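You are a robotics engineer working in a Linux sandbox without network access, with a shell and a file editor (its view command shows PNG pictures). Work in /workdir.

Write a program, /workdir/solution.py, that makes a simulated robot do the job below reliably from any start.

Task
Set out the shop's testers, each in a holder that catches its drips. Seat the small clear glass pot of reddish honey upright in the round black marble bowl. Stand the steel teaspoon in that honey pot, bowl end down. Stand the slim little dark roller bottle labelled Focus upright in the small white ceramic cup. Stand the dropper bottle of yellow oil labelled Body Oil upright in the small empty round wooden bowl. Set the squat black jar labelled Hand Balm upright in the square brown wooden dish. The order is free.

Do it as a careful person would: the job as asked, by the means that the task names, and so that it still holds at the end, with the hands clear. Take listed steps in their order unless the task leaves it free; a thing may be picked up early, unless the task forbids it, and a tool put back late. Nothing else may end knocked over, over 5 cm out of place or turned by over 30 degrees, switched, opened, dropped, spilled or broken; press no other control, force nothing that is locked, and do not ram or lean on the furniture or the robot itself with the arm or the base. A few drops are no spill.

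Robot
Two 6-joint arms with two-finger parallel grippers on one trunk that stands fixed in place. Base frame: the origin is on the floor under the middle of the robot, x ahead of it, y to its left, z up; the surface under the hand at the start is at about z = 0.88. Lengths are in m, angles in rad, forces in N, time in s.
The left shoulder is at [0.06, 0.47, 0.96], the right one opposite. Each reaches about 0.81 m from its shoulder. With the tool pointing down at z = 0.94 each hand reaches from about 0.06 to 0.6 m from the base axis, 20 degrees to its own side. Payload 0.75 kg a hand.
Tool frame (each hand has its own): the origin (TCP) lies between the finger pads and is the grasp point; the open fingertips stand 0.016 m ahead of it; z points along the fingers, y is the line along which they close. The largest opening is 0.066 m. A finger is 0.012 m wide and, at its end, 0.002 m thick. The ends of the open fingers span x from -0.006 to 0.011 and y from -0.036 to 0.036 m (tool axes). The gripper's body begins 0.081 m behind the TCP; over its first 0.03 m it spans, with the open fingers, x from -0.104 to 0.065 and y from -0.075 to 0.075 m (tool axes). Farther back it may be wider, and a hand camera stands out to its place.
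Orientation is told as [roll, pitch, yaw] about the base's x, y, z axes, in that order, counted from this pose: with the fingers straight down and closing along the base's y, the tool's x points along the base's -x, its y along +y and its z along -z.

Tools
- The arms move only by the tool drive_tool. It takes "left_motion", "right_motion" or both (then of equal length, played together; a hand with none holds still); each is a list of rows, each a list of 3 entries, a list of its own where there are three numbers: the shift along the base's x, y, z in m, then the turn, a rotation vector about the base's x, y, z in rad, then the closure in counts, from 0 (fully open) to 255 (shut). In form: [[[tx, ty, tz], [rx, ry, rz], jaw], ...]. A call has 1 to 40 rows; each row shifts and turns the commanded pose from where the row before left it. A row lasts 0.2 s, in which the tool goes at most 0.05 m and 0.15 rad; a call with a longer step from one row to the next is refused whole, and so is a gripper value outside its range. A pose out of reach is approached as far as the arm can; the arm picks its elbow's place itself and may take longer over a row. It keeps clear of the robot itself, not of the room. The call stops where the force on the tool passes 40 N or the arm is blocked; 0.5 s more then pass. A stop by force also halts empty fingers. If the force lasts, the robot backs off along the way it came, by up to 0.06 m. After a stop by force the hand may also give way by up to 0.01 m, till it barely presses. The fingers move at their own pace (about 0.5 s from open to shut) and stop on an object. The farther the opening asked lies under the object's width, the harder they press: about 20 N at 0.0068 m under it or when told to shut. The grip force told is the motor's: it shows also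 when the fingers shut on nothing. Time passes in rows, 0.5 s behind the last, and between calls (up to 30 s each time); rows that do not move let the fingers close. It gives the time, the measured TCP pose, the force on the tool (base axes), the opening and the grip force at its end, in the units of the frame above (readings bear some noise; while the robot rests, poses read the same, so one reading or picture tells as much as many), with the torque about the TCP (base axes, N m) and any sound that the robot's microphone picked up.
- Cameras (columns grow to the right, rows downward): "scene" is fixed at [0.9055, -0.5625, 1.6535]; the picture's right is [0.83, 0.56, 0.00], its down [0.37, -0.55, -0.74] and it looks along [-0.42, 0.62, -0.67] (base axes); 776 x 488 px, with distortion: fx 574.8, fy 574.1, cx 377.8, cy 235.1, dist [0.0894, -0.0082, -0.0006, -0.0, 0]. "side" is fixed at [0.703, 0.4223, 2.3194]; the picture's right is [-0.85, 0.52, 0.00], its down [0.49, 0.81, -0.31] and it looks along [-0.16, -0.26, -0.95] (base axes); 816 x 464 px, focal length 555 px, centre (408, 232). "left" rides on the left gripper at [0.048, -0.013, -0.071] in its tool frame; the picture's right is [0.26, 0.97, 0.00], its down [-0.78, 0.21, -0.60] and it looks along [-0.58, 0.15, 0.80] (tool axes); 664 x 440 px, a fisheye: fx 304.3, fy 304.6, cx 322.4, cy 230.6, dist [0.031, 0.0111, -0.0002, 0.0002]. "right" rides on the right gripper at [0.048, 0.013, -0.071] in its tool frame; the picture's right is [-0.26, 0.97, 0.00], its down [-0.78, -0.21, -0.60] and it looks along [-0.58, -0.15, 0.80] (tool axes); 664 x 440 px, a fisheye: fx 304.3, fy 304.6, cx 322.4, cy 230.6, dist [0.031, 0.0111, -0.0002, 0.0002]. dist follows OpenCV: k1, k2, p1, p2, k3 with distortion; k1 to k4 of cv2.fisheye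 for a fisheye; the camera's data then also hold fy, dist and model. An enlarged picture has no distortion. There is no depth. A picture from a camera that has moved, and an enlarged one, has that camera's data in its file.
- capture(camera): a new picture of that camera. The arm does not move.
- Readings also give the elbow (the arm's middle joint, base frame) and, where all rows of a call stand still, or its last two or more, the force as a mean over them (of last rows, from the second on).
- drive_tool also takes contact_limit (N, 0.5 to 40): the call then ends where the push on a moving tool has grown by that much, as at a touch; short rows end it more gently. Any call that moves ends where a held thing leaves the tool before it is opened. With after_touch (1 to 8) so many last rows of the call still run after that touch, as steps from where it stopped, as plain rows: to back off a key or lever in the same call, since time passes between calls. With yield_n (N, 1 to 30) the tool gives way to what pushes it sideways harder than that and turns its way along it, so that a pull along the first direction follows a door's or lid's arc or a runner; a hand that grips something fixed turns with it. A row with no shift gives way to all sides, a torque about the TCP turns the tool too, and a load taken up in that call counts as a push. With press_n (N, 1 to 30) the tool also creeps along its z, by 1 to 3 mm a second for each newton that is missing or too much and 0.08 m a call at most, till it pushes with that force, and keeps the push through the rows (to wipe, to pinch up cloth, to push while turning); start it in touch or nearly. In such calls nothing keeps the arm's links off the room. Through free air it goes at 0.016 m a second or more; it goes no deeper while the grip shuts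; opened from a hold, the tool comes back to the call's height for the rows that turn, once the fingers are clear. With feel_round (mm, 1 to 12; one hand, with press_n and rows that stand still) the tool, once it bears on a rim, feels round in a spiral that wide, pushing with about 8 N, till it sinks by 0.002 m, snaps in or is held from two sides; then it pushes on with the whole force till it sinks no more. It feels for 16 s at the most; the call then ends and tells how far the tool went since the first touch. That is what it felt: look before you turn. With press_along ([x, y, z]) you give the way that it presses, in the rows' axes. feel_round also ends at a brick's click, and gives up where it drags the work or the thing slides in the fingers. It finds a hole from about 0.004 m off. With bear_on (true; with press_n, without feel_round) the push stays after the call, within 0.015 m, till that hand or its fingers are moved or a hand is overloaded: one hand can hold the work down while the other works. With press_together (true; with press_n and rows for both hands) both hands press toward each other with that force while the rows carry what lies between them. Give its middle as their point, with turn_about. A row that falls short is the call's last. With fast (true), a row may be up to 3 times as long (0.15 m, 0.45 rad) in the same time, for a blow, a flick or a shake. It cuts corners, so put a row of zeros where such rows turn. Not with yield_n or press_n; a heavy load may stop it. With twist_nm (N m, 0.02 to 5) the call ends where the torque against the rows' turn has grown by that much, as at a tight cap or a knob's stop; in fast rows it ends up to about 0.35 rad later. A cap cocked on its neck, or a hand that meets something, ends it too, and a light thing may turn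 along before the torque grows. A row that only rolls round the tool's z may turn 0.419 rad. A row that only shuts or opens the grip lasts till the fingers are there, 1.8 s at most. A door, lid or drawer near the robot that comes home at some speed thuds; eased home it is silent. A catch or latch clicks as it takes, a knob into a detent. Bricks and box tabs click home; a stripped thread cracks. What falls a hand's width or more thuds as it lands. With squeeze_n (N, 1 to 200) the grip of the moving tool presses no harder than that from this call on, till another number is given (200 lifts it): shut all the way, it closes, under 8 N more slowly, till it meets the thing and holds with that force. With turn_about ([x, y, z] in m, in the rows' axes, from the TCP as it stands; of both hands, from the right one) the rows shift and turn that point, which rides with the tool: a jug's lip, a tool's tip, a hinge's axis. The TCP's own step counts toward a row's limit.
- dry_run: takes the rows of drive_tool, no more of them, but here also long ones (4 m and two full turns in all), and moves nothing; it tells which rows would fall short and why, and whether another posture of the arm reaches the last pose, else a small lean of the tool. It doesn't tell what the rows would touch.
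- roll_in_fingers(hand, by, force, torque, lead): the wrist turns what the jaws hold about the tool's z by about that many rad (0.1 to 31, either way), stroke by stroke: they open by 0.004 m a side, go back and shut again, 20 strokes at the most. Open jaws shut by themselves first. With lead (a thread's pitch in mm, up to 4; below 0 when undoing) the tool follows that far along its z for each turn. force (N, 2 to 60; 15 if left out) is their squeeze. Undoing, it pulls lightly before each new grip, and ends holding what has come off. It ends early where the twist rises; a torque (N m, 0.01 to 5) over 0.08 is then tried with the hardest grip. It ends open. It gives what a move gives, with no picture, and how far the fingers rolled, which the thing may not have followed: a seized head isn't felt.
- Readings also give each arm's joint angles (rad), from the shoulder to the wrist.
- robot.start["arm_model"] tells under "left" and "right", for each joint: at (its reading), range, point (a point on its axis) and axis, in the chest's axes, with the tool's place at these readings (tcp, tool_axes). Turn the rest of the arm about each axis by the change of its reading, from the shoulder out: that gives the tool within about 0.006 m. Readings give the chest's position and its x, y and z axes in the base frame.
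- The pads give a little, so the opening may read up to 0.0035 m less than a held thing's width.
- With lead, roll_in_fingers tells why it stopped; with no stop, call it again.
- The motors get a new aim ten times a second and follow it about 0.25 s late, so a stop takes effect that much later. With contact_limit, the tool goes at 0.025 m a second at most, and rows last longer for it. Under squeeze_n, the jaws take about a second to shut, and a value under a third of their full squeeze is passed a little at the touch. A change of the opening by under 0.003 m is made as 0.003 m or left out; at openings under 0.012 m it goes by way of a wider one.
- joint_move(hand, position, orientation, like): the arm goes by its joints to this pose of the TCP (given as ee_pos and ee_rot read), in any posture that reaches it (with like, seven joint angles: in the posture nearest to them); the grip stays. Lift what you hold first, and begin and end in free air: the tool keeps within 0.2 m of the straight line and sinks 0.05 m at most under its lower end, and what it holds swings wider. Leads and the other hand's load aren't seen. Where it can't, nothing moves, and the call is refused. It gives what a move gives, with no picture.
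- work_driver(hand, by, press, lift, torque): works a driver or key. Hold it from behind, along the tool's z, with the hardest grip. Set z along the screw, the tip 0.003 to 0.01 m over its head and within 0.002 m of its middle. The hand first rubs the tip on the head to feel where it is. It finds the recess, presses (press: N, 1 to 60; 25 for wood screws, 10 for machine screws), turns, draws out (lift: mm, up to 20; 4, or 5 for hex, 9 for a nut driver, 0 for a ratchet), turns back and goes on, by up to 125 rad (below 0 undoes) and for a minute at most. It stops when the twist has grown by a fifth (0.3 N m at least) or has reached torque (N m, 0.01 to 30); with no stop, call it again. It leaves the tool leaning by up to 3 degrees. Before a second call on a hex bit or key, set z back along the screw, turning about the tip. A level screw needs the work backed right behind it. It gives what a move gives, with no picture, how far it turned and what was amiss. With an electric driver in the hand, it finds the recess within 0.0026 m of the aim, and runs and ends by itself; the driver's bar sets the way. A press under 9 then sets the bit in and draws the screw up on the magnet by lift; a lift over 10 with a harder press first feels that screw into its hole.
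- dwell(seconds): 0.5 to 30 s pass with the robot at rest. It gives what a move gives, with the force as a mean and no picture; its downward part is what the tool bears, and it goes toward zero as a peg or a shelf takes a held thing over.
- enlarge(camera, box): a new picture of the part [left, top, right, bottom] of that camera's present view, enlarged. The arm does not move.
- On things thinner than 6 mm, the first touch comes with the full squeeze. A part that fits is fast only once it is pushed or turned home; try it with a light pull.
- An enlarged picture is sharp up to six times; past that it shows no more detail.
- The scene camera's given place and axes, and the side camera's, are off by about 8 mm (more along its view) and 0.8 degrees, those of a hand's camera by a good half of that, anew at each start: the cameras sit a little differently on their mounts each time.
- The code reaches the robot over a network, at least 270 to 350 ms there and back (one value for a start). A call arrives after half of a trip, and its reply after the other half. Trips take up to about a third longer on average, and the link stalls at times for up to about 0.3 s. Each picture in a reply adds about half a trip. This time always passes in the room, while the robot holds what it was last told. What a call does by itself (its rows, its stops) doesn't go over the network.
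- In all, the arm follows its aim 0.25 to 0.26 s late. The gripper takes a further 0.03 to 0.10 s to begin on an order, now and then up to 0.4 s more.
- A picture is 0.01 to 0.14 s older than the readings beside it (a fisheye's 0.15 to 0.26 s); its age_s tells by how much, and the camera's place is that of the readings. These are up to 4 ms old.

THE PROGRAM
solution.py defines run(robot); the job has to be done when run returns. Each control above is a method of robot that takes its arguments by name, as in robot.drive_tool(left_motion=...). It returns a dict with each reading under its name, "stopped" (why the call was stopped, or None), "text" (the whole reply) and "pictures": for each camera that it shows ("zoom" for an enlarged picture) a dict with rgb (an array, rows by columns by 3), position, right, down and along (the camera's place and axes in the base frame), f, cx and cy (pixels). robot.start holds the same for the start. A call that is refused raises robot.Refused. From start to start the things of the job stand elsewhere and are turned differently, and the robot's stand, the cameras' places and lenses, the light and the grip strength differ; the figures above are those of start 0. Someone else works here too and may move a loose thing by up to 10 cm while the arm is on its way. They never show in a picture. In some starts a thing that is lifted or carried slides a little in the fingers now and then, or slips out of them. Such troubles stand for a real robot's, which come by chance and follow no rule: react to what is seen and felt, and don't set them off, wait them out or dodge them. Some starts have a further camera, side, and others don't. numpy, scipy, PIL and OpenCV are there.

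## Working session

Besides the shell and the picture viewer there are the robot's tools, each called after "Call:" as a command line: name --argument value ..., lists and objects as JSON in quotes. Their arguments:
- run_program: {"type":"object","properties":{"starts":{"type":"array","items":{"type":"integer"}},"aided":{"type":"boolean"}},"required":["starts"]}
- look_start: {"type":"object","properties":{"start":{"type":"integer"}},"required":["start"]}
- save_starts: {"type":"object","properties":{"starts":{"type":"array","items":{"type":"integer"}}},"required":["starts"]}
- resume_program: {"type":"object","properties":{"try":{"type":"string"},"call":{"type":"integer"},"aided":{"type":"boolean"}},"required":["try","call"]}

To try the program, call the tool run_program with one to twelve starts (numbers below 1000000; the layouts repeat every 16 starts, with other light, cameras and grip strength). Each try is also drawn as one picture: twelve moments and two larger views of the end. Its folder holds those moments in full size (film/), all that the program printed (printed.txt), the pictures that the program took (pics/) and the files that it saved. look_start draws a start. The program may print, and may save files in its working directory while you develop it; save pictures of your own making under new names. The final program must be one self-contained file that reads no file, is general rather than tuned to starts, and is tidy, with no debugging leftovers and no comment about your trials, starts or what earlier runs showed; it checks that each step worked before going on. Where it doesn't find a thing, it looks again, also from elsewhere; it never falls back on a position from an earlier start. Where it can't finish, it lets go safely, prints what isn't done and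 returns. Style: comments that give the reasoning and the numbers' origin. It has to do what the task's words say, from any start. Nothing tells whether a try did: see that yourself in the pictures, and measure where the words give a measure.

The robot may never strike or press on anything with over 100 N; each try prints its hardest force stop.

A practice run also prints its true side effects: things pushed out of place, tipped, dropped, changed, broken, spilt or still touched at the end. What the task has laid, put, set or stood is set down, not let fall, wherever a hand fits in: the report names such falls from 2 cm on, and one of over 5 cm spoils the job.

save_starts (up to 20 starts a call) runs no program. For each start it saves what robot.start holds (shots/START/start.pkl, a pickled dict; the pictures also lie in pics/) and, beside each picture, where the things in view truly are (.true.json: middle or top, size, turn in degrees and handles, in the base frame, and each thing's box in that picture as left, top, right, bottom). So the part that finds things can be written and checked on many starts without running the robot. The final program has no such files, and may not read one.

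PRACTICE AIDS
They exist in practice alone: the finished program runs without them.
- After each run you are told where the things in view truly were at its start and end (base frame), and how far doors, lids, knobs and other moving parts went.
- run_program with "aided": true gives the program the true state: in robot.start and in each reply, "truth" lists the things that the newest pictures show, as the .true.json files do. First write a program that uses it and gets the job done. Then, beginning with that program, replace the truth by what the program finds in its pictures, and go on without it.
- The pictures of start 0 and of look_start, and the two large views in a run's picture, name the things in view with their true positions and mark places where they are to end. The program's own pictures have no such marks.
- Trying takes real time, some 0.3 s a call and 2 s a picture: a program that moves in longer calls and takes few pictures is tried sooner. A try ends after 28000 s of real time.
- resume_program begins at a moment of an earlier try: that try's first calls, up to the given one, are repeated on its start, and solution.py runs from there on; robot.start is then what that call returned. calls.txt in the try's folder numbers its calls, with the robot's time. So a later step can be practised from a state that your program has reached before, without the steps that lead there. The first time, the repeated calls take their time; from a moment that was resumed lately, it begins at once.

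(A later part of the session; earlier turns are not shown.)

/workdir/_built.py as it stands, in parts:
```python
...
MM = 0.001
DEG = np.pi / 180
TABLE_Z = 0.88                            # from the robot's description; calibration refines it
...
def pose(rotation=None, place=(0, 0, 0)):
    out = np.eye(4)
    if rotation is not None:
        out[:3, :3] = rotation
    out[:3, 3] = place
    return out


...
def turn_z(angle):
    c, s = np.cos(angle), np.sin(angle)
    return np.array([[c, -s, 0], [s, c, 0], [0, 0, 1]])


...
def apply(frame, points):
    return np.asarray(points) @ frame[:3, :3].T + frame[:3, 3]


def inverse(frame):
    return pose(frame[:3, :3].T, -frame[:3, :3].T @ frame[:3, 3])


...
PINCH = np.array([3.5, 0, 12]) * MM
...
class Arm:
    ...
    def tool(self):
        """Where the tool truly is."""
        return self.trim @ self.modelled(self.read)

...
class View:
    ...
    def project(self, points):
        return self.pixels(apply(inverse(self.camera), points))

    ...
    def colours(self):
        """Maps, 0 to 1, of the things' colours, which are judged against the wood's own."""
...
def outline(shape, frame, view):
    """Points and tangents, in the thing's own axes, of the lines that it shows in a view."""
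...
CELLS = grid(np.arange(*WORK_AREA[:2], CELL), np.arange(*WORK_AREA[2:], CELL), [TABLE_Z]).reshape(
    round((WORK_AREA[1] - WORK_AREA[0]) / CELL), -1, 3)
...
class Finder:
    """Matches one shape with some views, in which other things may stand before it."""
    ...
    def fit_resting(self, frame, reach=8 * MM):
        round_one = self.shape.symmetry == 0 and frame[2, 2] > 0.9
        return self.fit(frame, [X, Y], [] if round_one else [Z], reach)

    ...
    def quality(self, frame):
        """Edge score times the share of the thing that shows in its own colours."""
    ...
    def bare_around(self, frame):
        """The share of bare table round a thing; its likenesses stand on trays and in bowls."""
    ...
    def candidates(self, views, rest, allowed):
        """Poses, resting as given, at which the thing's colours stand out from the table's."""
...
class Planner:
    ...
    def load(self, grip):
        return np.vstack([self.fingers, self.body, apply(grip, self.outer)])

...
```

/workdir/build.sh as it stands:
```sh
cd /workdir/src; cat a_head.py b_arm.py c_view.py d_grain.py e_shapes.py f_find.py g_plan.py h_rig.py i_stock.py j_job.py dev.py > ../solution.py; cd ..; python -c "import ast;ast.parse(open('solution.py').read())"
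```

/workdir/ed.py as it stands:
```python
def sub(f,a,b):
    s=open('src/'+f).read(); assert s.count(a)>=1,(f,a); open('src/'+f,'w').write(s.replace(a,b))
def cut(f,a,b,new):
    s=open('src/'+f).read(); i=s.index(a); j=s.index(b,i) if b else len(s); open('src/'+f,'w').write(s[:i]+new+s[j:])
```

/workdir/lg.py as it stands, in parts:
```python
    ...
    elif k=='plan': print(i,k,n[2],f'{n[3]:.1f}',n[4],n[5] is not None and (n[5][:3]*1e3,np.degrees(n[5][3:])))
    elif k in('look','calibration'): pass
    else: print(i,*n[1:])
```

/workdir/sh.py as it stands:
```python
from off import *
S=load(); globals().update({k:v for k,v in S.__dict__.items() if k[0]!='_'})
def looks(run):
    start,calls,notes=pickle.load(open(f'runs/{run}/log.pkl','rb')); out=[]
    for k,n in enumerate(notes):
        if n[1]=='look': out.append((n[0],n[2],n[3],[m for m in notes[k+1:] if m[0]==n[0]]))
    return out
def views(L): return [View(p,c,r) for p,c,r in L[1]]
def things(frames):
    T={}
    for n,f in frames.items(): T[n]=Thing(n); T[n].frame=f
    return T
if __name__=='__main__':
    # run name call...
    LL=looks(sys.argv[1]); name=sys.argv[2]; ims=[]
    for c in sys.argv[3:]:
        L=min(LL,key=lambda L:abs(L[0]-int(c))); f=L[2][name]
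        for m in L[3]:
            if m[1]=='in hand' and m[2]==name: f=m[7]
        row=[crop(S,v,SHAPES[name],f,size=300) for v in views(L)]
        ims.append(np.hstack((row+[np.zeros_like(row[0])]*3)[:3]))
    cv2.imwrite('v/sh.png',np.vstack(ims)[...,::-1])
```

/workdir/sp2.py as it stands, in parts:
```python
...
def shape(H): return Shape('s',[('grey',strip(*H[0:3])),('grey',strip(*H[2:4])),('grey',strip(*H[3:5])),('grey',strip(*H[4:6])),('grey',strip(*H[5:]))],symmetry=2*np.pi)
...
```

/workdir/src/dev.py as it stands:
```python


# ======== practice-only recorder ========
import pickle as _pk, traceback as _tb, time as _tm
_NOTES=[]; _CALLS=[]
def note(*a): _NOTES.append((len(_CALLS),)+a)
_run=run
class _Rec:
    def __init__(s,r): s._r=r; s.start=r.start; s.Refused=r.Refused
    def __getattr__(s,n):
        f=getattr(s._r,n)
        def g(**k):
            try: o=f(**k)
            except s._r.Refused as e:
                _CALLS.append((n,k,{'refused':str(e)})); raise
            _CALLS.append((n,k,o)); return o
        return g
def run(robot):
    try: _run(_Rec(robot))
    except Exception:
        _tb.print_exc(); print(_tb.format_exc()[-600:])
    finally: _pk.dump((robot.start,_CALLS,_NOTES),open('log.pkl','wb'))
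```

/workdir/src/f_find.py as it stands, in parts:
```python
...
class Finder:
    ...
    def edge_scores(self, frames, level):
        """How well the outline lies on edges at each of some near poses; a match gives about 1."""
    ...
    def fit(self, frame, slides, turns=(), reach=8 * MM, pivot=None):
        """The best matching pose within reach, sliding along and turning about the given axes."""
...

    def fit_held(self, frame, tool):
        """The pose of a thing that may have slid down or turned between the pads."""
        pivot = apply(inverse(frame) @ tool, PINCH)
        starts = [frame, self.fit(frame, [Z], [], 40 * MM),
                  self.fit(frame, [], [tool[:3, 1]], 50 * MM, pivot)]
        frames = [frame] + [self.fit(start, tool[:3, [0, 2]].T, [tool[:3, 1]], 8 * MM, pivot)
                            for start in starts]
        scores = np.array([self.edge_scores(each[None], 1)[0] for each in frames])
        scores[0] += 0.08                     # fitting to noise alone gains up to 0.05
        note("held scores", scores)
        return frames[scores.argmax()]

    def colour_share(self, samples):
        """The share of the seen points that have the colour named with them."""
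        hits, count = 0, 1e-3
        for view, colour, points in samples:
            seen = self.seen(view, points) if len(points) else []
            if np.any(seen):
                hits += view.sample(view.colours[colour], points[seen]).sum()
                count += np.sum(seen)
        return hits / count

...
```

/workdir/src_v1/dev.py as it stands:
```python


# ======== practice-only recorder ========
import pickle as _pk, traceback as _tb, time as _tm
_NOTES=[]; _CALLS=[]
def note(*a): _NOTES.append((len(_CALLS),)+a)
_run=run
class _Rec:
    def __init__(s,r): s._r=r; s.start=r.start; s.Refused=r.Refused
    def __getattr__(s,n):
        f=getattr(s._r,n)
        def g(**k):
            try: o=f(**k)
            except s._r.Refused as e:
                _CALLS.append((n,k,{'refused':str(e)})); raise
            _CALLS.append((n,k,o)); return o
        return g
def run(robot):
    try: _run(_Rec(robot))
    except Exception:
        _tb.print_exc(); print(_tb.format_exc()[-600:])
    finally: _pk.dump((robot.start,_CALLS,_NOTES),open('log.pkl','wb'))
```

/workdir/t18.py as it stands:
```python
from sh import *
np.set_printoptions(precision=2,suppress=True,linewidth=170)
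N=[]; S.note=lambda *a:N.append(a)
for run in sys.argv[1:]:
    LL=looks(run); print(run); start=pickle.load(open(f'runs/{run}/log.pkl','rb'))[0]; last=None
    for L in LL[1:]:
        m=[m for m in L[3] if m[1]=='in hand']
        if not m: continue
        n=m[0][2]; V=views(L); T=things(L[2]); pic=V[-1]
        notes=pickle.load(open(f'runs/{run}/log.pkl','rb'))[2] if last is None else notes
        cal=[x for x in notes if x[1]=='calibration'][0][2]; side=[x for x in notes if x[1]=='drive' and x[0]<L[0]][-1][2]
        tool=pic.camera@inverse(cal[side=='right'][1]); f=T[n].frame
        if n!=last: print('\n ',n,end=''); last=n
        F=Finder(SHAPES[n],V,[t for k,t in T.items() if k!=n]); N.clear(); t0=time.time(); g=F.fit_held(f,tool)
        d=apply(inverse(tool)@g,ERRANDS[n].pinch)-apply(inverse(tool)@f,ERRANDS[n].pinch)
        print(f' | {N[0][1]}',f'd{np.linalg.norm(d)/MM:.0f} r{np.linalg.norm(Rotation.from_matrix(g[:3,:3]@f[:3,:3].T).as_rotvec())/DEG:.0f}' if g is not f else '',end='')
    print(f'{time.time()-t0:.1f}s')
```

```bash
cd /workdir && python - <<'E'
from ed import *
cut('f_find.py','    def fit_held','    def colour_share','''    def fit_held(self, frame, tool):
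        """The pose of a thing that may have slid down or turned between the pads."""
        pivot, pads, closing = apply(inverse(frame) @ tool, PINCH), tool[:3, [0, 2]].T, tool[:3, 1]
        slid = self.fit(self.fit(frame, [Z], [], 40 * MM), pads)
        swung = self.fit(frame, [Z], [closing], 30 * MM, pivot)
        frames = [frame, slid] + [self.fit(start, pads, [closing], 10 * MM, pivot)
                                  for start in (frame, slid, swung)]
        scores = np.array([self.edge_scores(each[None], 1)[0] for each in frames])
        note("held scores", scores)
        # Each freedom gains up to 0.05 by fitting to noise alone.
        return frames[np.argmax(scores - [0, 0.05, 0.13, 0.13, 0.13])]

''')
E
(OMP_NUM_THREADS=1 python t18.py 006_start1 006_start6 > /tmp/a1 & OMP_NUM_THREADS=1 python t18.py 006_start7 006_start4 > /tmp/a2; wait; cat /tmp/a1 /tmp/a2); python lg.py 006_start7 'in hand,drive' 268 300
```

```text
006_start1

  pot | [0.56 0.64 0.65 0.65 0.65] d1 r0 | [0.41 0.5  0.52 0.51 0.52] d2 r0 | [0.53 0.57 0.57 0.57 0.57]  | [0.42 0.57 0.62 0.62 0.62] d1 r0
  jar | [0.77 0.9  0.91 0.9  0.9 ] d1 r0 | [0.68 1.11 1.11 1.12 1.11] d3 r0 | [0.92 1.1  1.1  1.1  1.1 ] d1 r0 | [1.01 1.12 1.13 1.13 1.13] d1 r0
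  roller | [0.76 0.92 0.93 0.93 0.92] d2 r0 | [0.55 0.78 0.8  0.8  0.8 ] d1 r0 | [0.71 0.73 0.77 0.77 0.77]  | [0.68 0.72 0.73 0.72 0.72] 
  dropper | [0.33 0.87 0.9  0.9  0.88] d15 r0 | [0.3  0.53 0.66 0.66 0.66] d4 r2 | [0.73 0.77 0.79 0.77 0.79]  | [0.58 0.85 0.84 0.85 0.85] d1 r0
  spoon | [0.59 0.89 0.92 0.92 0.89] d5 r0 | [0.36 0.44 0.44 0.45 0.44] d4 r0 | [0.2  0.42 0.45 0.51 0.55] d5 r1 | [0.47 0.48 0.5  0.48 0.48] 0.3s
006_start6

  pot | [0.64 0.66 0.68 0.66 0.66]  | [0.59 0.62 0.65 0.64 0.65]  | [0.47 0.58 0.59 0.59 0.59] d1 r0 | [0.58 0.62 0.63 0.62 0.62] 
  jar | [0.63 0.91 0.91 0.91 0.91] d1 r0 | [0.77 0.98 0.99 1.   1.  ] d1 r0 | [0.95 0.99 1.01 1.01 1.01]  | [0.86 1.01 1.01 1.01 1.01] d1 r0
  roller | [0.76 0.86 0.85 0.84 0.85] d1 r0 | [0.72 0.74 0.76 0.74 0.74]  | [0.6  0.68 0.68 0.68 0.68] d1 r0 | [0.35 0.66 0.66 0.66 0.66] d3 r0
  dropper | [0.76 0.83 0.86 0.84 0.85] d2 r0 | [0.63 0.82 0.84 0.84 0.84] d3 r0 | [0.87 0.99 1.   1.   1.  ] d1 r0 | [0.8  0.97 0.98 0.98 0.98] d2 r0
  spoon | [0.69 0.74 0.71 0.71 0.7 ] d1 r0 | [0.02 0.28 0.35 0.44 0.14] d30 r6 | [0.3  0.35 0.4  0.38 0.37] d1 r0 | [0.32 0.42 0.45 0.45 0.46] d2 r00.3s
006_start7

  pot | [0.69 0.72 0.72 0.73 0.72]  | [0.46 0.59 0.64 0.64 0.64] d3 r0 | [0.57 0.59 0.6  0.6  0.6 ]  | [0.54 0.63 0.63 0.63 0.62] d2 r0
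  jar | [0.98 1.   1.   1.   1.  ]  | [0.76 0.76 0.82 0.82 0.82]  | [0.79 0.97 0.97 0.97 0.97] d1 r0 | [0.86 0.98 0.99 0.99 0.99] d1 r0
  roller | [0.74 0.82 0.84 0.82 0.83] d1 r0 | [0.52 0.57 0.63 0.63 0.63] d1 r0 | [0.82 0.84 0.84 0.84 0.84]  | [0.73 0.77 0.77 0.77 0.77] 
  dropper | [0.39 0.72 0.59 0.73 0.72] d19 r0 | [0.28 0.56 0.56 0.56 0.57] d5 r0 | [0.68 0.69 0.68 0.69 0.69]  | [0.64 0.67 0.67 0.67 0.67] 
  spoon | [0.59 0.75 0.73 0.75 0.74] d2 r0 | [0.05 0.19 0.4  0.15 0.46] d7 r8 | [0.11 0.21 0.51 0.2  0.49] d8 r6 | [0.42 0.46 0.56 0.54 0.57] d2 r20.3s
006_start4

  pot | [0.6  0.6  0.62 0.62 0.62]  | [0.58 0.62 0.63 0.63 0.64]  | [0.54 0.61 0.62 0.62 0.62] d1 r0 | [0.53 0.65 0.67 0.67 0.67] d1 r0
  jar | [0.67 0.9  0.91 0.9  0.91] d1 r0 | [0.67 0.79 0.82 0.81 0.81] d2 r0 | [0.91 0.95 0.96 0.95 0.95]  | [0.54 0.93 0.94 0.93 0.93] d2 r0
  roller | [0.82 0.9  0.94 0.93 0.94] d1 r0 | [0.78 0.82 0.82 0.82 0.82]  | [0.55 0.85 0.88 0.88 0.88] d2 r0 | [0.55 0.78 0.78 0.79 0.79] d2 r0
  dropper | [0.66 0.77 0.81 0.81 0.81] d1 r0 | [0.82 0.88 0.88 0.88 0.88] d1 r0 | [0.61 0.87 0.88 0.87 0.87] d1 r0 | [0.7 0.9 0.9 0.9 0.9] d1 r0
  spoon | [0.54 0.67 0.63 0.67 0.67] d1 r0 | [0.22 0.58 0.6  0.6  0.6 ] d3 r0 | [0.26 0.57 0.59 0.6  0.59] d2 r0 | [0.54 0.59 0.62 0.63 0.63] 0.3s
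273 drv r 7 [278. -72. 904.] err [ 0.3  0.2 -2.5] [-0.1 -0.2] F [ 1.  1. -9.]
276 in hand spoon 6.6 q0.77 [-0.8 -0.  -0. ] 1.8
278 drv r 10 [ 515.   67. 1070.] err [  5.7   4.1 -23.6] [ 0.3 -6.4] F [ 5. 11.  5.]
281 in hand spoon 6.6 q0.22 [-4.  -0.  -6.4] 2.3
282 drv r 10 [ 518.   70. 1046.] err [1.  0.3 1.9] [0.4 0.1] F [12. 21. -2.]
283 drv r 2 [ 518.   70. 1046.] err [ 0.7 -0.4  0.6] [-0.   0.3] F [14. 17. -3.]
286 in hand spoon 6.6 q0.39 [5.2 0.  6. ] 5.9
287 drv r 6 [ 517.   69. 1032.] err [-1.2 -1.1 -0.7] [-0.1 -0.4] F [4. 8. 1.]
288 drv r 3 [ 516.   69. 1017.] err [-0.7 -0.3  9.3] [0.2 0.8] F [2. 4. 3.]
289 drv r 4 [ 516.   68. 1003.] err [-1.   0.3  2.5] [0.2 0.1] F [ 2. -0.  6.]
290 drv r 2 [ 516.   68. 1003.] err [-1.1  0.2  0. ] [0.3 0. ] F [2. 0. 5.]
293 in hand spoon 6.6 q0.50 [-2.8  0.   1.1] 1.8
294 drv r 3 [514.  67. 996.] err [-0.   1.4 -0.2] [0.2 0. ] F [2. 1. 5.]
295 drv r 5 [514.  67. 996.] err [ 0.9  0.3 -0.6] [-0.1  0.1] F [ 5.  5. -4.]
296 drv r 2 [514.  67. 994.] err [ 0.9 -0.   2.1] [-0.2  0.3] F [ 8. 12. -2.]
297 drv r 2 [514.  67. 994.] err [-0.3 -1.  -1. ] [-0.1 -0.1] F [10. 14. -4.]
298 drv r 3 [514.  67. 991.] err [-0.2 -0.3  2.2] [-0.1  0.1] F [ -8. -13.   3.]
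299 drv r 2 [514.  67. 991.] err [-0.  -0.1  1.8] [-0.   0.1] F [-5. -9.  3.]
```

```bash
cd /workdir && sh build.sh && python -c "import solution"
```

```text
(no output)
```

Call:
run_program --starts '[8,9]'

```text
start 8: the program ran to its end; ended at 812 s after 501 calls; force stops 0; side effects: square dish was pushed out of place; picture: runs/007_start8/film.png
truly, at the start (base frame, m): glass honey pot middle [0.379, -0.002, 0.914], turned -94.0 degrees; black marble bowl top [0.5, 0.05, 0.899], turned -90.0 degrees; roller bottle middle [0.33, -0.07, 0.909], turned -90.0 degrees; cup top [0.484, -0.084, 0.885], turned -117.0 degrees; dropper bottle middle [0.34, 0.18, 0.923], turned -90.0 degrees; small bowl top [0.445, 0.208, 0.887], turned -152.0 degrees; hand balm jar middle [0.31, -0.18, 0.899], turned -90.0 degrees; square wooden dish top [0.513, -0.215, 0.886], turned 147.0 degrees; teaspoon middle [0.28, 0.017, 0.887], turned 86.0 degrees; honey pot top [0.379, -0.002, 0.885], turned -94.0 degrees; carved pedestal tray middle [0.811, 0.291, 0.984], turned -120.0 degrees; dropper cap middle [0.34, 0.18, 0.944], turned -90.0 degrees; salve jar lid middle [0.31, -0.18, 0.915], turned -90.0 degrees; small black cap middle [0.33, -0.07, 0.94], turned -90.0 degrees; small wooden bowl middle [0.445, 0.208, 0.901], turned -152.0 degrees; white ceramic cup middle [0.484, -0.084, 0.9], turned -117.0 degrees
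truly, at the end (base frame, m): glass honey pot middle [0.499, 0.05, 0.933], turned -102.0 degrees; black marble bowl top [0.5, 0.05, 0.899], turned -90.0 degrees; roller bottle middle [0.485, -0.083, 0.914], turned -105.0 degrees; cup top [0.484, -0.084, 0.885], turned -117.0 degrees; dropper bottle middle [0.446, 0.208, 0.93], turned -74.0 degrees; small bowl top [0.445, 0.208, 0.887], turned -152.0 degrees; hand balm jar middle [0.578, -0.226, 0.905], turned -116.0 degrees; square wooden dish top [0.578, -0.226, 0.886], turned 161.0 degrees; teaspoon middle [0.519, 0.045, 0.959], turned 166.0 degrees; honey pot top [0.499, 0.05, 0.904], turned -102.0 degrees; carved pedestal tray middle [0.811, 0.291, 0.984], turned -120.0 degrees; dropper cap middle [0.446, 0.208, 0.951], turned -74.0 degrees; small wooden bowl middle [0.445, 0.208, 0.901], turned -152.0 degrees; small black cap middle [0.485, -0.083, 0.945], turned -105.0 degrees; white ceramic cup middle [0.484, -0.084, 0.9], turned -117.0 degrees
Looking again: the wooden dish is not to be seen.
All five testers stand in their holders.

start 9: the program ran to its end; ended at 646 s after 412 calls; force stops 0; side effects: none; picture: runs/007_start9/film.png
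truly, at the start (base frame, m): glass honey pot middle [0.339, 0.085, 0.914], turned 72.0 degrees; black marble bowl top [0.463, 0.053, 0.899], turned 89.0 degrees; roller bottle middle [0.33, -0.07, 0.909], turned -90.0 degrees; cup top [0.408, -0.108, 0.885], turned -143.0 degrees; dropper bottle middle [0.34, 0.18, 0.923], turned -90.0 degrees; small bowl top [0.451, 0.208, 0.887], turned -75.0 degrees; hand balm jar middle [0.31, -0.18, 0.899], turned -90.0 degrees; square wooden dish top [0.412, -0.314, 0.886], turned 104.0 degrees; teaspoon middle [0.305, 0.007, 0.887], turned 0.0 degrees; honey pot top [0.339, 0.085, 0.885], turned 72.0 degrees; carved pedestal tray middle [0.811, 0.291, 0.984], turned -120.0 degrees; dropper cap middle [0.34, 0.18, 0.944], turned -90.0 degrees; salve jar lid middle [0.31, -0.18, 0.915], turned -90.0 degrees; small black cap middle [0.33, -0.07, 0.94], turned -90.0 degrees; white ceramic cup middle [0.408, -0.108, 0.9], turned -143.0 degrees; black marble bowl middle [0.463, 0.053, 0.902], turned 89.0 degrees
truly, at the end (base frame, m): glass honey pot middle [0.463, 0.052, 0.933], turned 10.0 degrees; black marble bowl top [0.463, 0.053, 0.899], turned 89.0 degrees; roller bottle middle [0.41, -0.108, 0.914], turned -102.0 degrees; cup top [0.408, -0.108, 0.885], turned -143.0 degrees; dropper bottle middle [0.452, 0.208, 0.93], turned -78.0 degrees; small bowl top [0.451, 0.208, 0.887], turned -75.0 degrees; hand balm jar middle [0.412, -0.314, 0.905], turned -114.0 degrees; square wooden dish top [0.412, -0.314, 0.886], turned 104.0 degrees; teaspoon middle [0.478, 0.038, 0.959], turned 134.0 degrees; honey pot top [0.463, 0.052, 0.904], turned 10.0 degrees; carved pedestal tray middle [0.811, 0.291, 0.984], turned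 -120.0 degrees; small black cap middle [0.41, -0.108, 0.945], turned -102.0 degrees; dropper cap middle [0.452, 0.208, 0.951], turned -78.0 degrees; salve jar lid middle [0.412, -0.314, 0.921], turned -114.0 degrees; white ceramic cup middle [0.408, -0.108, 0.9], turned -143.0 degrees; square wooden dish middle [0.412, -0.314, 0.89], turned 104.0 degrees
All five testers stand in their holders.
```

```bash
cd /workdir && python - <<'E'
s=open('lg.py').read()
s=s.replace("    elif k in('look','calibration'): pass","    elif k=='find': print(i,k,n[2],n[3],n[4],n[5] is not None and n[5][:3,3]*1e3)\n    elif k=='held scores': print(i,k,[round(float(x),2) for x in n[2]])\n    elif k in('look','calibration'): pass")
open('lg.py','w').write(s)
E
python lg.py 007_start8 'plan,gripped,trouble,find,searched'; python lg.py 007_start8 all 125 200 | grep -v "follow \(mar\|cup\|woo\|pot\|rol\|dro\|spo\)" | cut -c1-150
```

```text
36 find marble [0.89] False [502.5  52.3 880. ]
36 find cup [1.04] False [486.8 -81.7 880. ]
36 find wooden [0.74] False [446.8 210.8 880. ]
36 find dish [0.65] False [ 516.3 -213.1  880. ]
36 find pot [0.59] False [381.2   0.3 880. ]
36 find jar [1.08] False [ 312.8 -178.8  880. ]
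36 find dropper [0.78] False [341.7 182.  880. ]
36 find roller [1.06] False [332.  -68.3 880. ]
36 find spoon [1.08] False [282.   16.9 880. ]
36 plan pot 5.2 left (array([381.2,   0.3, 918. ]), array([-35.6,  30. ]))
70 gripped pot 0.0607
104 find pot [0.75, 0.16] True [502.7  52.6 899. ]
104 plan jar 3.2 right (array([ 312.8, -178.8,  902. ]), array([49., 30.]))
146 gripped jar 0.0462
157 trouble the wooden dish is not to be seen
191 find dish [0.62] False [ 581.5 -224.5  880. ]
193 find jar [0.02, 1.16] False [ 310.3 -177.5  880. ]
193 plan roller 4.0 right (array([332. , -68.3, 915. ]), array([55.9, 30. ]))
225 gripped roller 0.0179
260 find roller [0.84] True [487.9 -80.9 885. ]
260 plan dropper 3.4 left (array([341.7, 182. , 926. ]), array([-45.6,  30. ]))
294 gripped dropper 0.0401
333 find dropper [1.0] True [447.3 210.3 887. ]
333 plan jar 3.4 right (array([ 310.3, -177.5,  902. ]), array([49.4, 30. ]))
374 gripped jar 0.0456
403 find jar [1.05] True [ 581.2 -223.9  886. ]
403 plan spoon 7.3 left (array([281. ,  -1.1, 886.5]), array([-93.3,   5. ]))
444 gripped spoon 0.0066
491 find spoon [0.4, 0.61] True [512.3  48.6 957.1]
126 follow dish 1.00 0.69 [0.3 0.3 0. ]
126 search wooden dish [0.57]
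126 follow jar* 1.00 1.07 [0. 0. 0.]
127 drv r 3 [ 313. -179.  963.] err [ 1.7 -0.4  1. ] [-0.1  0.1] F [2. 1. 8.]
128 drv r 3 [ 313. -179.  951.] err [-0.9  0.3  0.1] [ 0.1 -0.2] F [2. 1. 8.]
129 trim 328 [-0.5  0.  -0.2]
131 follow dish 1.00 0.70 [0.  0.3 0. ]
131 search wooden dish [0.59]
131 follow jar* 1.00 1.17 [0.  0.3 0. ]
132 drv r 3 [ 312. -179.  939.] err [0.4 1.4 0.3] [0.1 0.3] F [-0.  2.  8.]
133 drv r 3 [ 313. -178.  927.] err [0.6 0.3 0.3] [0.1 0.1] F [-0.  3.  7.]
134 trim 235 [-0.   0.3  0.1]
136 follow dish 1.00 0.73 [0.  0.3 0. ]
136 search wooden dish [0.62]
136 follow jar* 1.00 1.09 [-0.3  0.   0. ]
137 drv r 3 [ 313. -179.  914.] err [0.9 0.1 0.7] [-0.1 -0.3] F [2. 1. 8.]
138 drv r 3 [ 313. -178.  902.] err [ 1.4  0.5 -0.3] [-0.4 -0.2] F [2. 1. 9.]
139 drv r 4 [ 313. -178.  902.] err [-0.8 -1.  -3.6] [ 0.1 -0.5] F [10. 10. -2.]
140 drv r 3 [ 313. -178.  902.] err [ 0.2 -0.8 -1. ] [ 0. -0.] F [ 3.  0. -8.]
141 trim 101 [-0.3 -0.6  0.1]
143 follow dish 1.00 0.74 [0.  0.3 0. ]
143 search wooden dish [0.65]
143 follow jar* 1.00 0.89 [0.3 0.3 0. ]
144 drv r 4 [ 313. -178.  901.] err [0.1 0.1 2.4] [0.  0.3] F [ -7. -11.  -3.]
146 gripped jar 0.0462
147 drv r 6 [ 312. -177.  922.] err [-0.1 -1.9 -5. ] [ 0.  -0.5] F [  1.  -0. -12.]
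148 trim 151 [0.2 0.2 0.1]
150 held scores [0.64, 0.96, 0.96, 0.96, 0.96]
150 in hand jar 46.2 q0.90 [-0.8 -0.  -1.8] -0.0
150 follow dish 1.00 0.72 [0.  0.3 0. ]
150 search wooden dish [0.62]
151 drv r 2 [ 312. -179.  917.] err [0.8 0.5 2. ] [-0.4 -0.1] F [ -0.  -2. -12.]
152 drv r 10 [ 384. -191.  917.] err [-1.   0.8  2. ] [0.3 0.7] F [-11.  -8.  -2.]
153 drv r 11 [ 455. -203.  937.] err [-0.2  0.1 -0.1] [-0.2 -0.5] F [-14.  -8.  -4.]
154 drv r 9 [ 517. -213.  937.] err [-0.4  1.1  0.3] [0.2 0.2] F [-18.  -9.  -4.]
155 trim 107 [ 0.1 -0.3 -1.8]
157 held scores [0.26, 0.96, 0.85, 0.96, 0.96]
157 in hand jar 47.1 q0.90 [ 6.7  0.  14.1] 0.0
157 follow dish* 0.72 0.01 [-7.6 -6.1  0. ]
157 search wooden dish [0.0, 0.0]
157 trouble the wooden dish is not to be seen
159 trim 110 [0.1 0.  0. ]
161 held scores [0.97, 0.97, 0.97, 0.97, 0.97]
161 in hand jar 47.1 q0.90 [ 0. -0. -0.] -0.0
161 follow dish 0.72 
162 drv r 3 [ 517. -212.  952.] err [ 0.5 -0.7 -5.9] [-0.3 -0.9] F [ -1.   0. -11.]
163 drv r 9 [ 445. -200.  952.] err [1.9 0.5 2.2] [0.2 0.2] F [16. 10. -0.]
164 drv r 11 [ 373. -188.  933.] err [-0.1 -1.2  0.4] [-0.1  0.4] F [12. 11. -2.]
165 drv r 9 [ 312. -178.  933.] err [-0.6 -0.7  1. ] [-0.1 -0. ] F [12. 12. -2.]
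166 trim 212 [-0.1  0.3  0.9]
168 held scores [1.01, 1.02, 1.02, 1.02, 1.02]
168 in hand jar 47.1 q0.96 [ 0. -0. -0.] -0.0
168 follow dish 1.00 
169 drv r 4 [ 312. -178.  928.] err [0.3 2.3 2.7] [-0.   0.5] F [-1.  1.  6.]
170 drv r 2 [ 312. -178.  928.] err [1.1 0.6 1.5] [0.1 0.3] F [0. 2. 5.]
171 drv r 2 [ 312. -178.  928.] err [ 0.1 -0.5 -0.4] [ 0.1 -0.2] F [0. 3. 4.]
172 drv r 3 [ 312. -178.  925.] err [0.3 0.4 0.5] [-0.4 -0.1] F [1. 2. 8.]
172 sink 8.1 0.5
173 drv r 2 [ 312. -178.  924.] err [-0.5 -0.4 -0.3] [-0.  0.] F [1. 2. 8.]
173 sink 5.8 0.2
174 drv r 2 [ 312. -178.  922.] err [-0.1 -0.1 -0.1] [-0.  -0.2] F [-1.  1.  7.]
174 sink 3.7 0.1
175 drv r 2 [ 312. -178.  919.] err [0.3 0.3 0.3] [-0.1 -0.2] F [0. 0. 7.]
175 sink 2.0 0.4
176 drv r 2 [ 312. -178.  918.] err [1.3 0.7 0.7] [0.2 0.6] F [ 4.  4. 12.]
176 sink 0.7 1.1
177 drv r 3 [ 312. -178.  916.] err [1.1 0.2 1.6] [-0.3  0.5] F [ 2. -1.  4.]
177 sink 0.3 2.7
178 drv r 2 [ 312. -178.  916.] err [0.9 0.3 2. ] [0.  0.5] F [4. 0. 5.]
178 sink 0.3 4.7
180 drv r 5 [ 308. -179.  924.] err [-1.  -1.2 -2.7] [-0.  -0.5] F [  2.  -1. -11.]
181 drv r 3 [ 308. -179.  936.] err [ 0.2  1.1 -1.1] [ 0.1 -0. ] F [  0.   0. -12.]
182 drv r 2 [ 308. -177.  952.] err [ 1.  -0.8  0.2] [0.2 0. ] F [ -1.   2. -11.]
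183 drv r 10 [ 243. -185. 1001.] err [-0.6 -0.4 -0.1] [-0.1  0.3] F [  2.  -0. -11.]
184 drv r 9 [ 177. -193. 1059.] err [1.7 0.7 2.6] [0.  0.3] F [ -4. -11.  -9.]
185 drv r 7 [ 120. -200. 1100.] err [-0.9  0.2  0.7] [0.  0.3] F [ -1. -11. -12.]
191 follow dish 1.00 
191 follow jar 1.00 
191 search wooden dish [0.62, 0.53, 0.2]
191 find dish [0.62] False [ 581.5 -224.5  880. ]
193 search Hand Balm jar [1.16, 0.6, 0.29]
193 find jar [0.02, 1.16] False [ 310.3 -177.5  880. ]
193 plan roller 4.0 right (array([332. , -68.3, 915. ]), array([55.9, 30. ]))
195 drv r 2 [ 118. -199. 1102.] err [ 0.1 -0.   0.1] [0. 0.] F [-2. -6. -4.]
196 drv r 10 [ 193. -153. 1079.] err [-0.8 -2.7 -1.4] [-0.  -0.2] F [-1. -1.  6.]
197 drv r 9 [ 268. -107. 1052.] err [ 1.1  1.2 -0.2] [ 0.2 -0.5] F [ -8. -12.  -5.]
198 drv r 9 [ 332.  -68. 1029.] err [-0.5  0.1 -0.7] [-0.2  0.2] F [ -9. -11.  -4.]
199 trim 372 [ 1.2 -0.2 -0.6]
```

View /workdir/runs/007_start8/film.png

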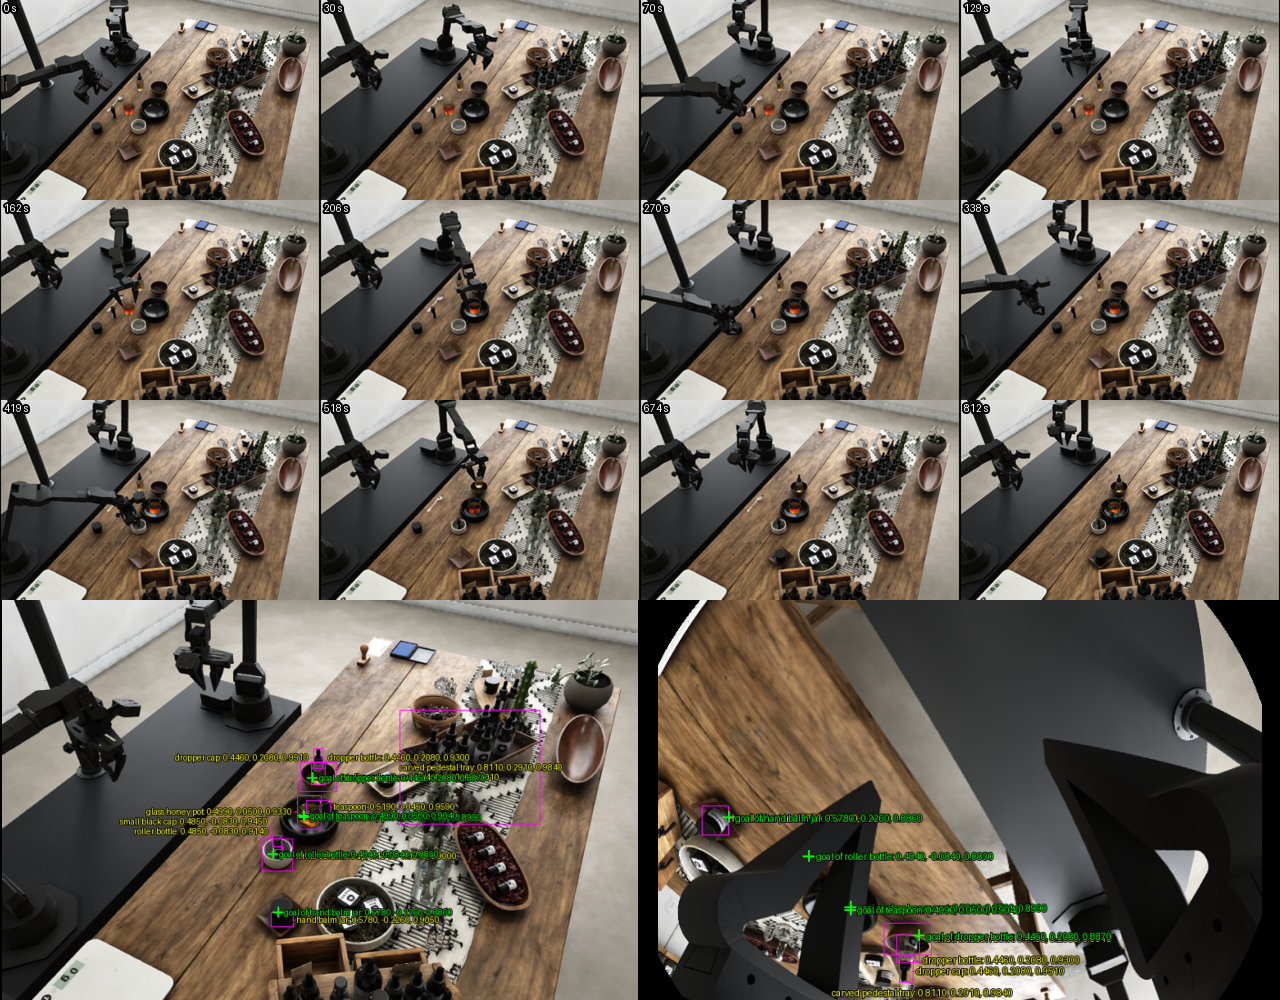

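```bash
cd /workdir && cat > sh3.py <<'E'
from sh import *
# run call: all views with all outlines
LL=looks(sys.argv[1]); L=min(LL,key=lambda L:abs(L[0]-int(sys.argv[2]))); V=views(L); T=things(L[2]); ims=[]
for v in V[:6]:
    im=(255*(v.rgb/255.)**.8).astype(np.uint8).copy()
    for t in T.values():
        p,_=outline(t.shape,t.frame,v)
        for q in v.project(apply(t.frame,p)):
            if np.abs(q).max()<3000: cv2.circle(im,tuple(np.round(q*4).astype(int)),3,(0,255,0),-1,cv2.LINE_AA,2)
    for c in cv2.findContours(np.uint8(v.clear<.5),cv2.RETR_LIST,cv2.CHAIN_APPROX_SIMPLE)[0]: cv2.polylines(im,[c],True,(0,128,255),1)
    k=min(640/im.shape[1],440/im.shape[0]); im=cv2.resize(im,None,fx=k,fy=k,interpolation=cv2.INTER_AREA); o=np.zeros((440,640,3),np.uint8); o[:im.shape[0],:im.shape[1]]=im[:440,:640]; ims.append(o)
print([v.rgb.shape for v in V])
if len(ims)%2: ims.append(0*ims[0])
cv2.imwrite('v/sh.png',np.vstack([np.hstack(ims[i:i+2]) for i in range(0,len(ims),2)])[...,::-1])
E
python sh3.py 007_start8 157
```

```text
[(440, 664, 3), (487, 776, 3), (464, 816, 3)]
```

View /workdir/v/sh.png

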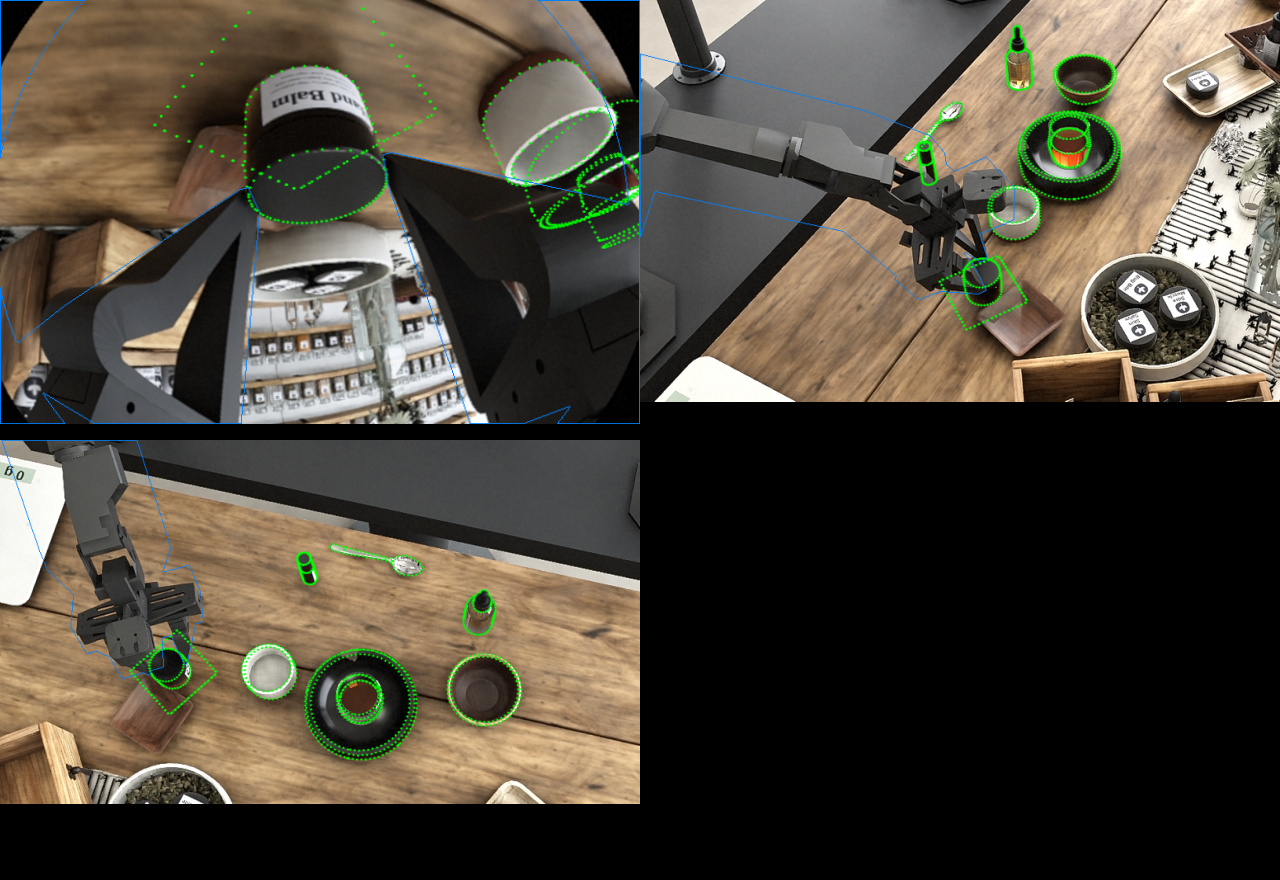

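```bash
cd /workdir && cat > t19.py <<'E'
from sh import *
np.set_printoptions(precision=3,suppress=True,linewidth=170)
N=[]; S.note=lambda *a:N.append(a)
LL=looks('007_start8'); L=min(LL,key=lambda L:abs(L[0]-157)); V=views(L); T=things(L[2]); t=T['dish']
F=Finder(t.shape,V,[x for k,x in T.items() if k!='dish'])
near=np.linalg.norm(CELLS[...,:2]-t.frame[:2,3],axis=-1)<.13
for vs in (V,V[1:],V[:1],V[1:2],V[2:]):
    print([c[:2,3] for c in F.candidates(vs,np.eye(4),near)])
f=pose(turn_z(161*DEG),[.5815,-.2245,TABLE_Z]); g=F.fit_resting(f); print(F.quality(g),F.bare_around(g),F.edge_scores(g[None],1))
ims=[cv2.resize(np.dstack([v.colours['brown'],v.colours['table'],v.colours['black']]),(600,380)) for v in V]
cv2.imwrite('v/sh.png',255*np.vstack([np.hstack(ims[1:]),np.hstack([ims[0],0*ims[0]])])[...,::-1])
notes=pickle.load(open('runs/007_start8/log.pkl','rb'))[2]; print([n[3] for n in notes if n[1]=='search' and n[0] in (191,36) and 'dish' in n[2]])
E
python t19.py
```

```text
[array([ 0.418, -0.234]), array([ 0.466, -0.332])]
[array([ 0.42, -0.23]), array([ 0.588, -0.216]), array([ 0.472, -0.332])]
[array([ 0.428, -0.26 ]), array([ 0.428, -0.236]), array([ 0.45 , -0.322])]
[array([ 0.426, -0.212]), array([ 0.592, -0.206]), array([ 0.422, -0.156]), array([ 0.488, -0.204]), array([ 0.468, -0.19 ])]
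[array([ 0.582, -0.226]), array([ 0.414, -0.25 ]), array([ 0.468, -0.33 ]), array([ 0.486, -0.296])]
0.6453827801595431 0.7049875494201222 [0.978]
[[(0.65, array([ 0.516, -0.213])), (0.06, array([0.438, 0.228])), (0.12, array([ 0.698, -0.378])), (0.0, array([ 0.545, -0.548])), (0.02, array([ 0.302, -0.186])), (0.0, array([ 0.583, -0.504]))], [(0.62, array([ 0.582, -0.224])), (0.2, array([0.437, 0.229])), (0.53, array([ 0.698, -0.378])), (0.0, array([ 0.542, -0.548])), (0.03, array([ 0.302, -0.185])), (0.0, array([ 0.581, -0.501]))]][ WARN:0@1.001] global loadsave.cpp:1063 imwrite_ Unsupported depth image for selected encoder is fallbacked to CV_8U.
```

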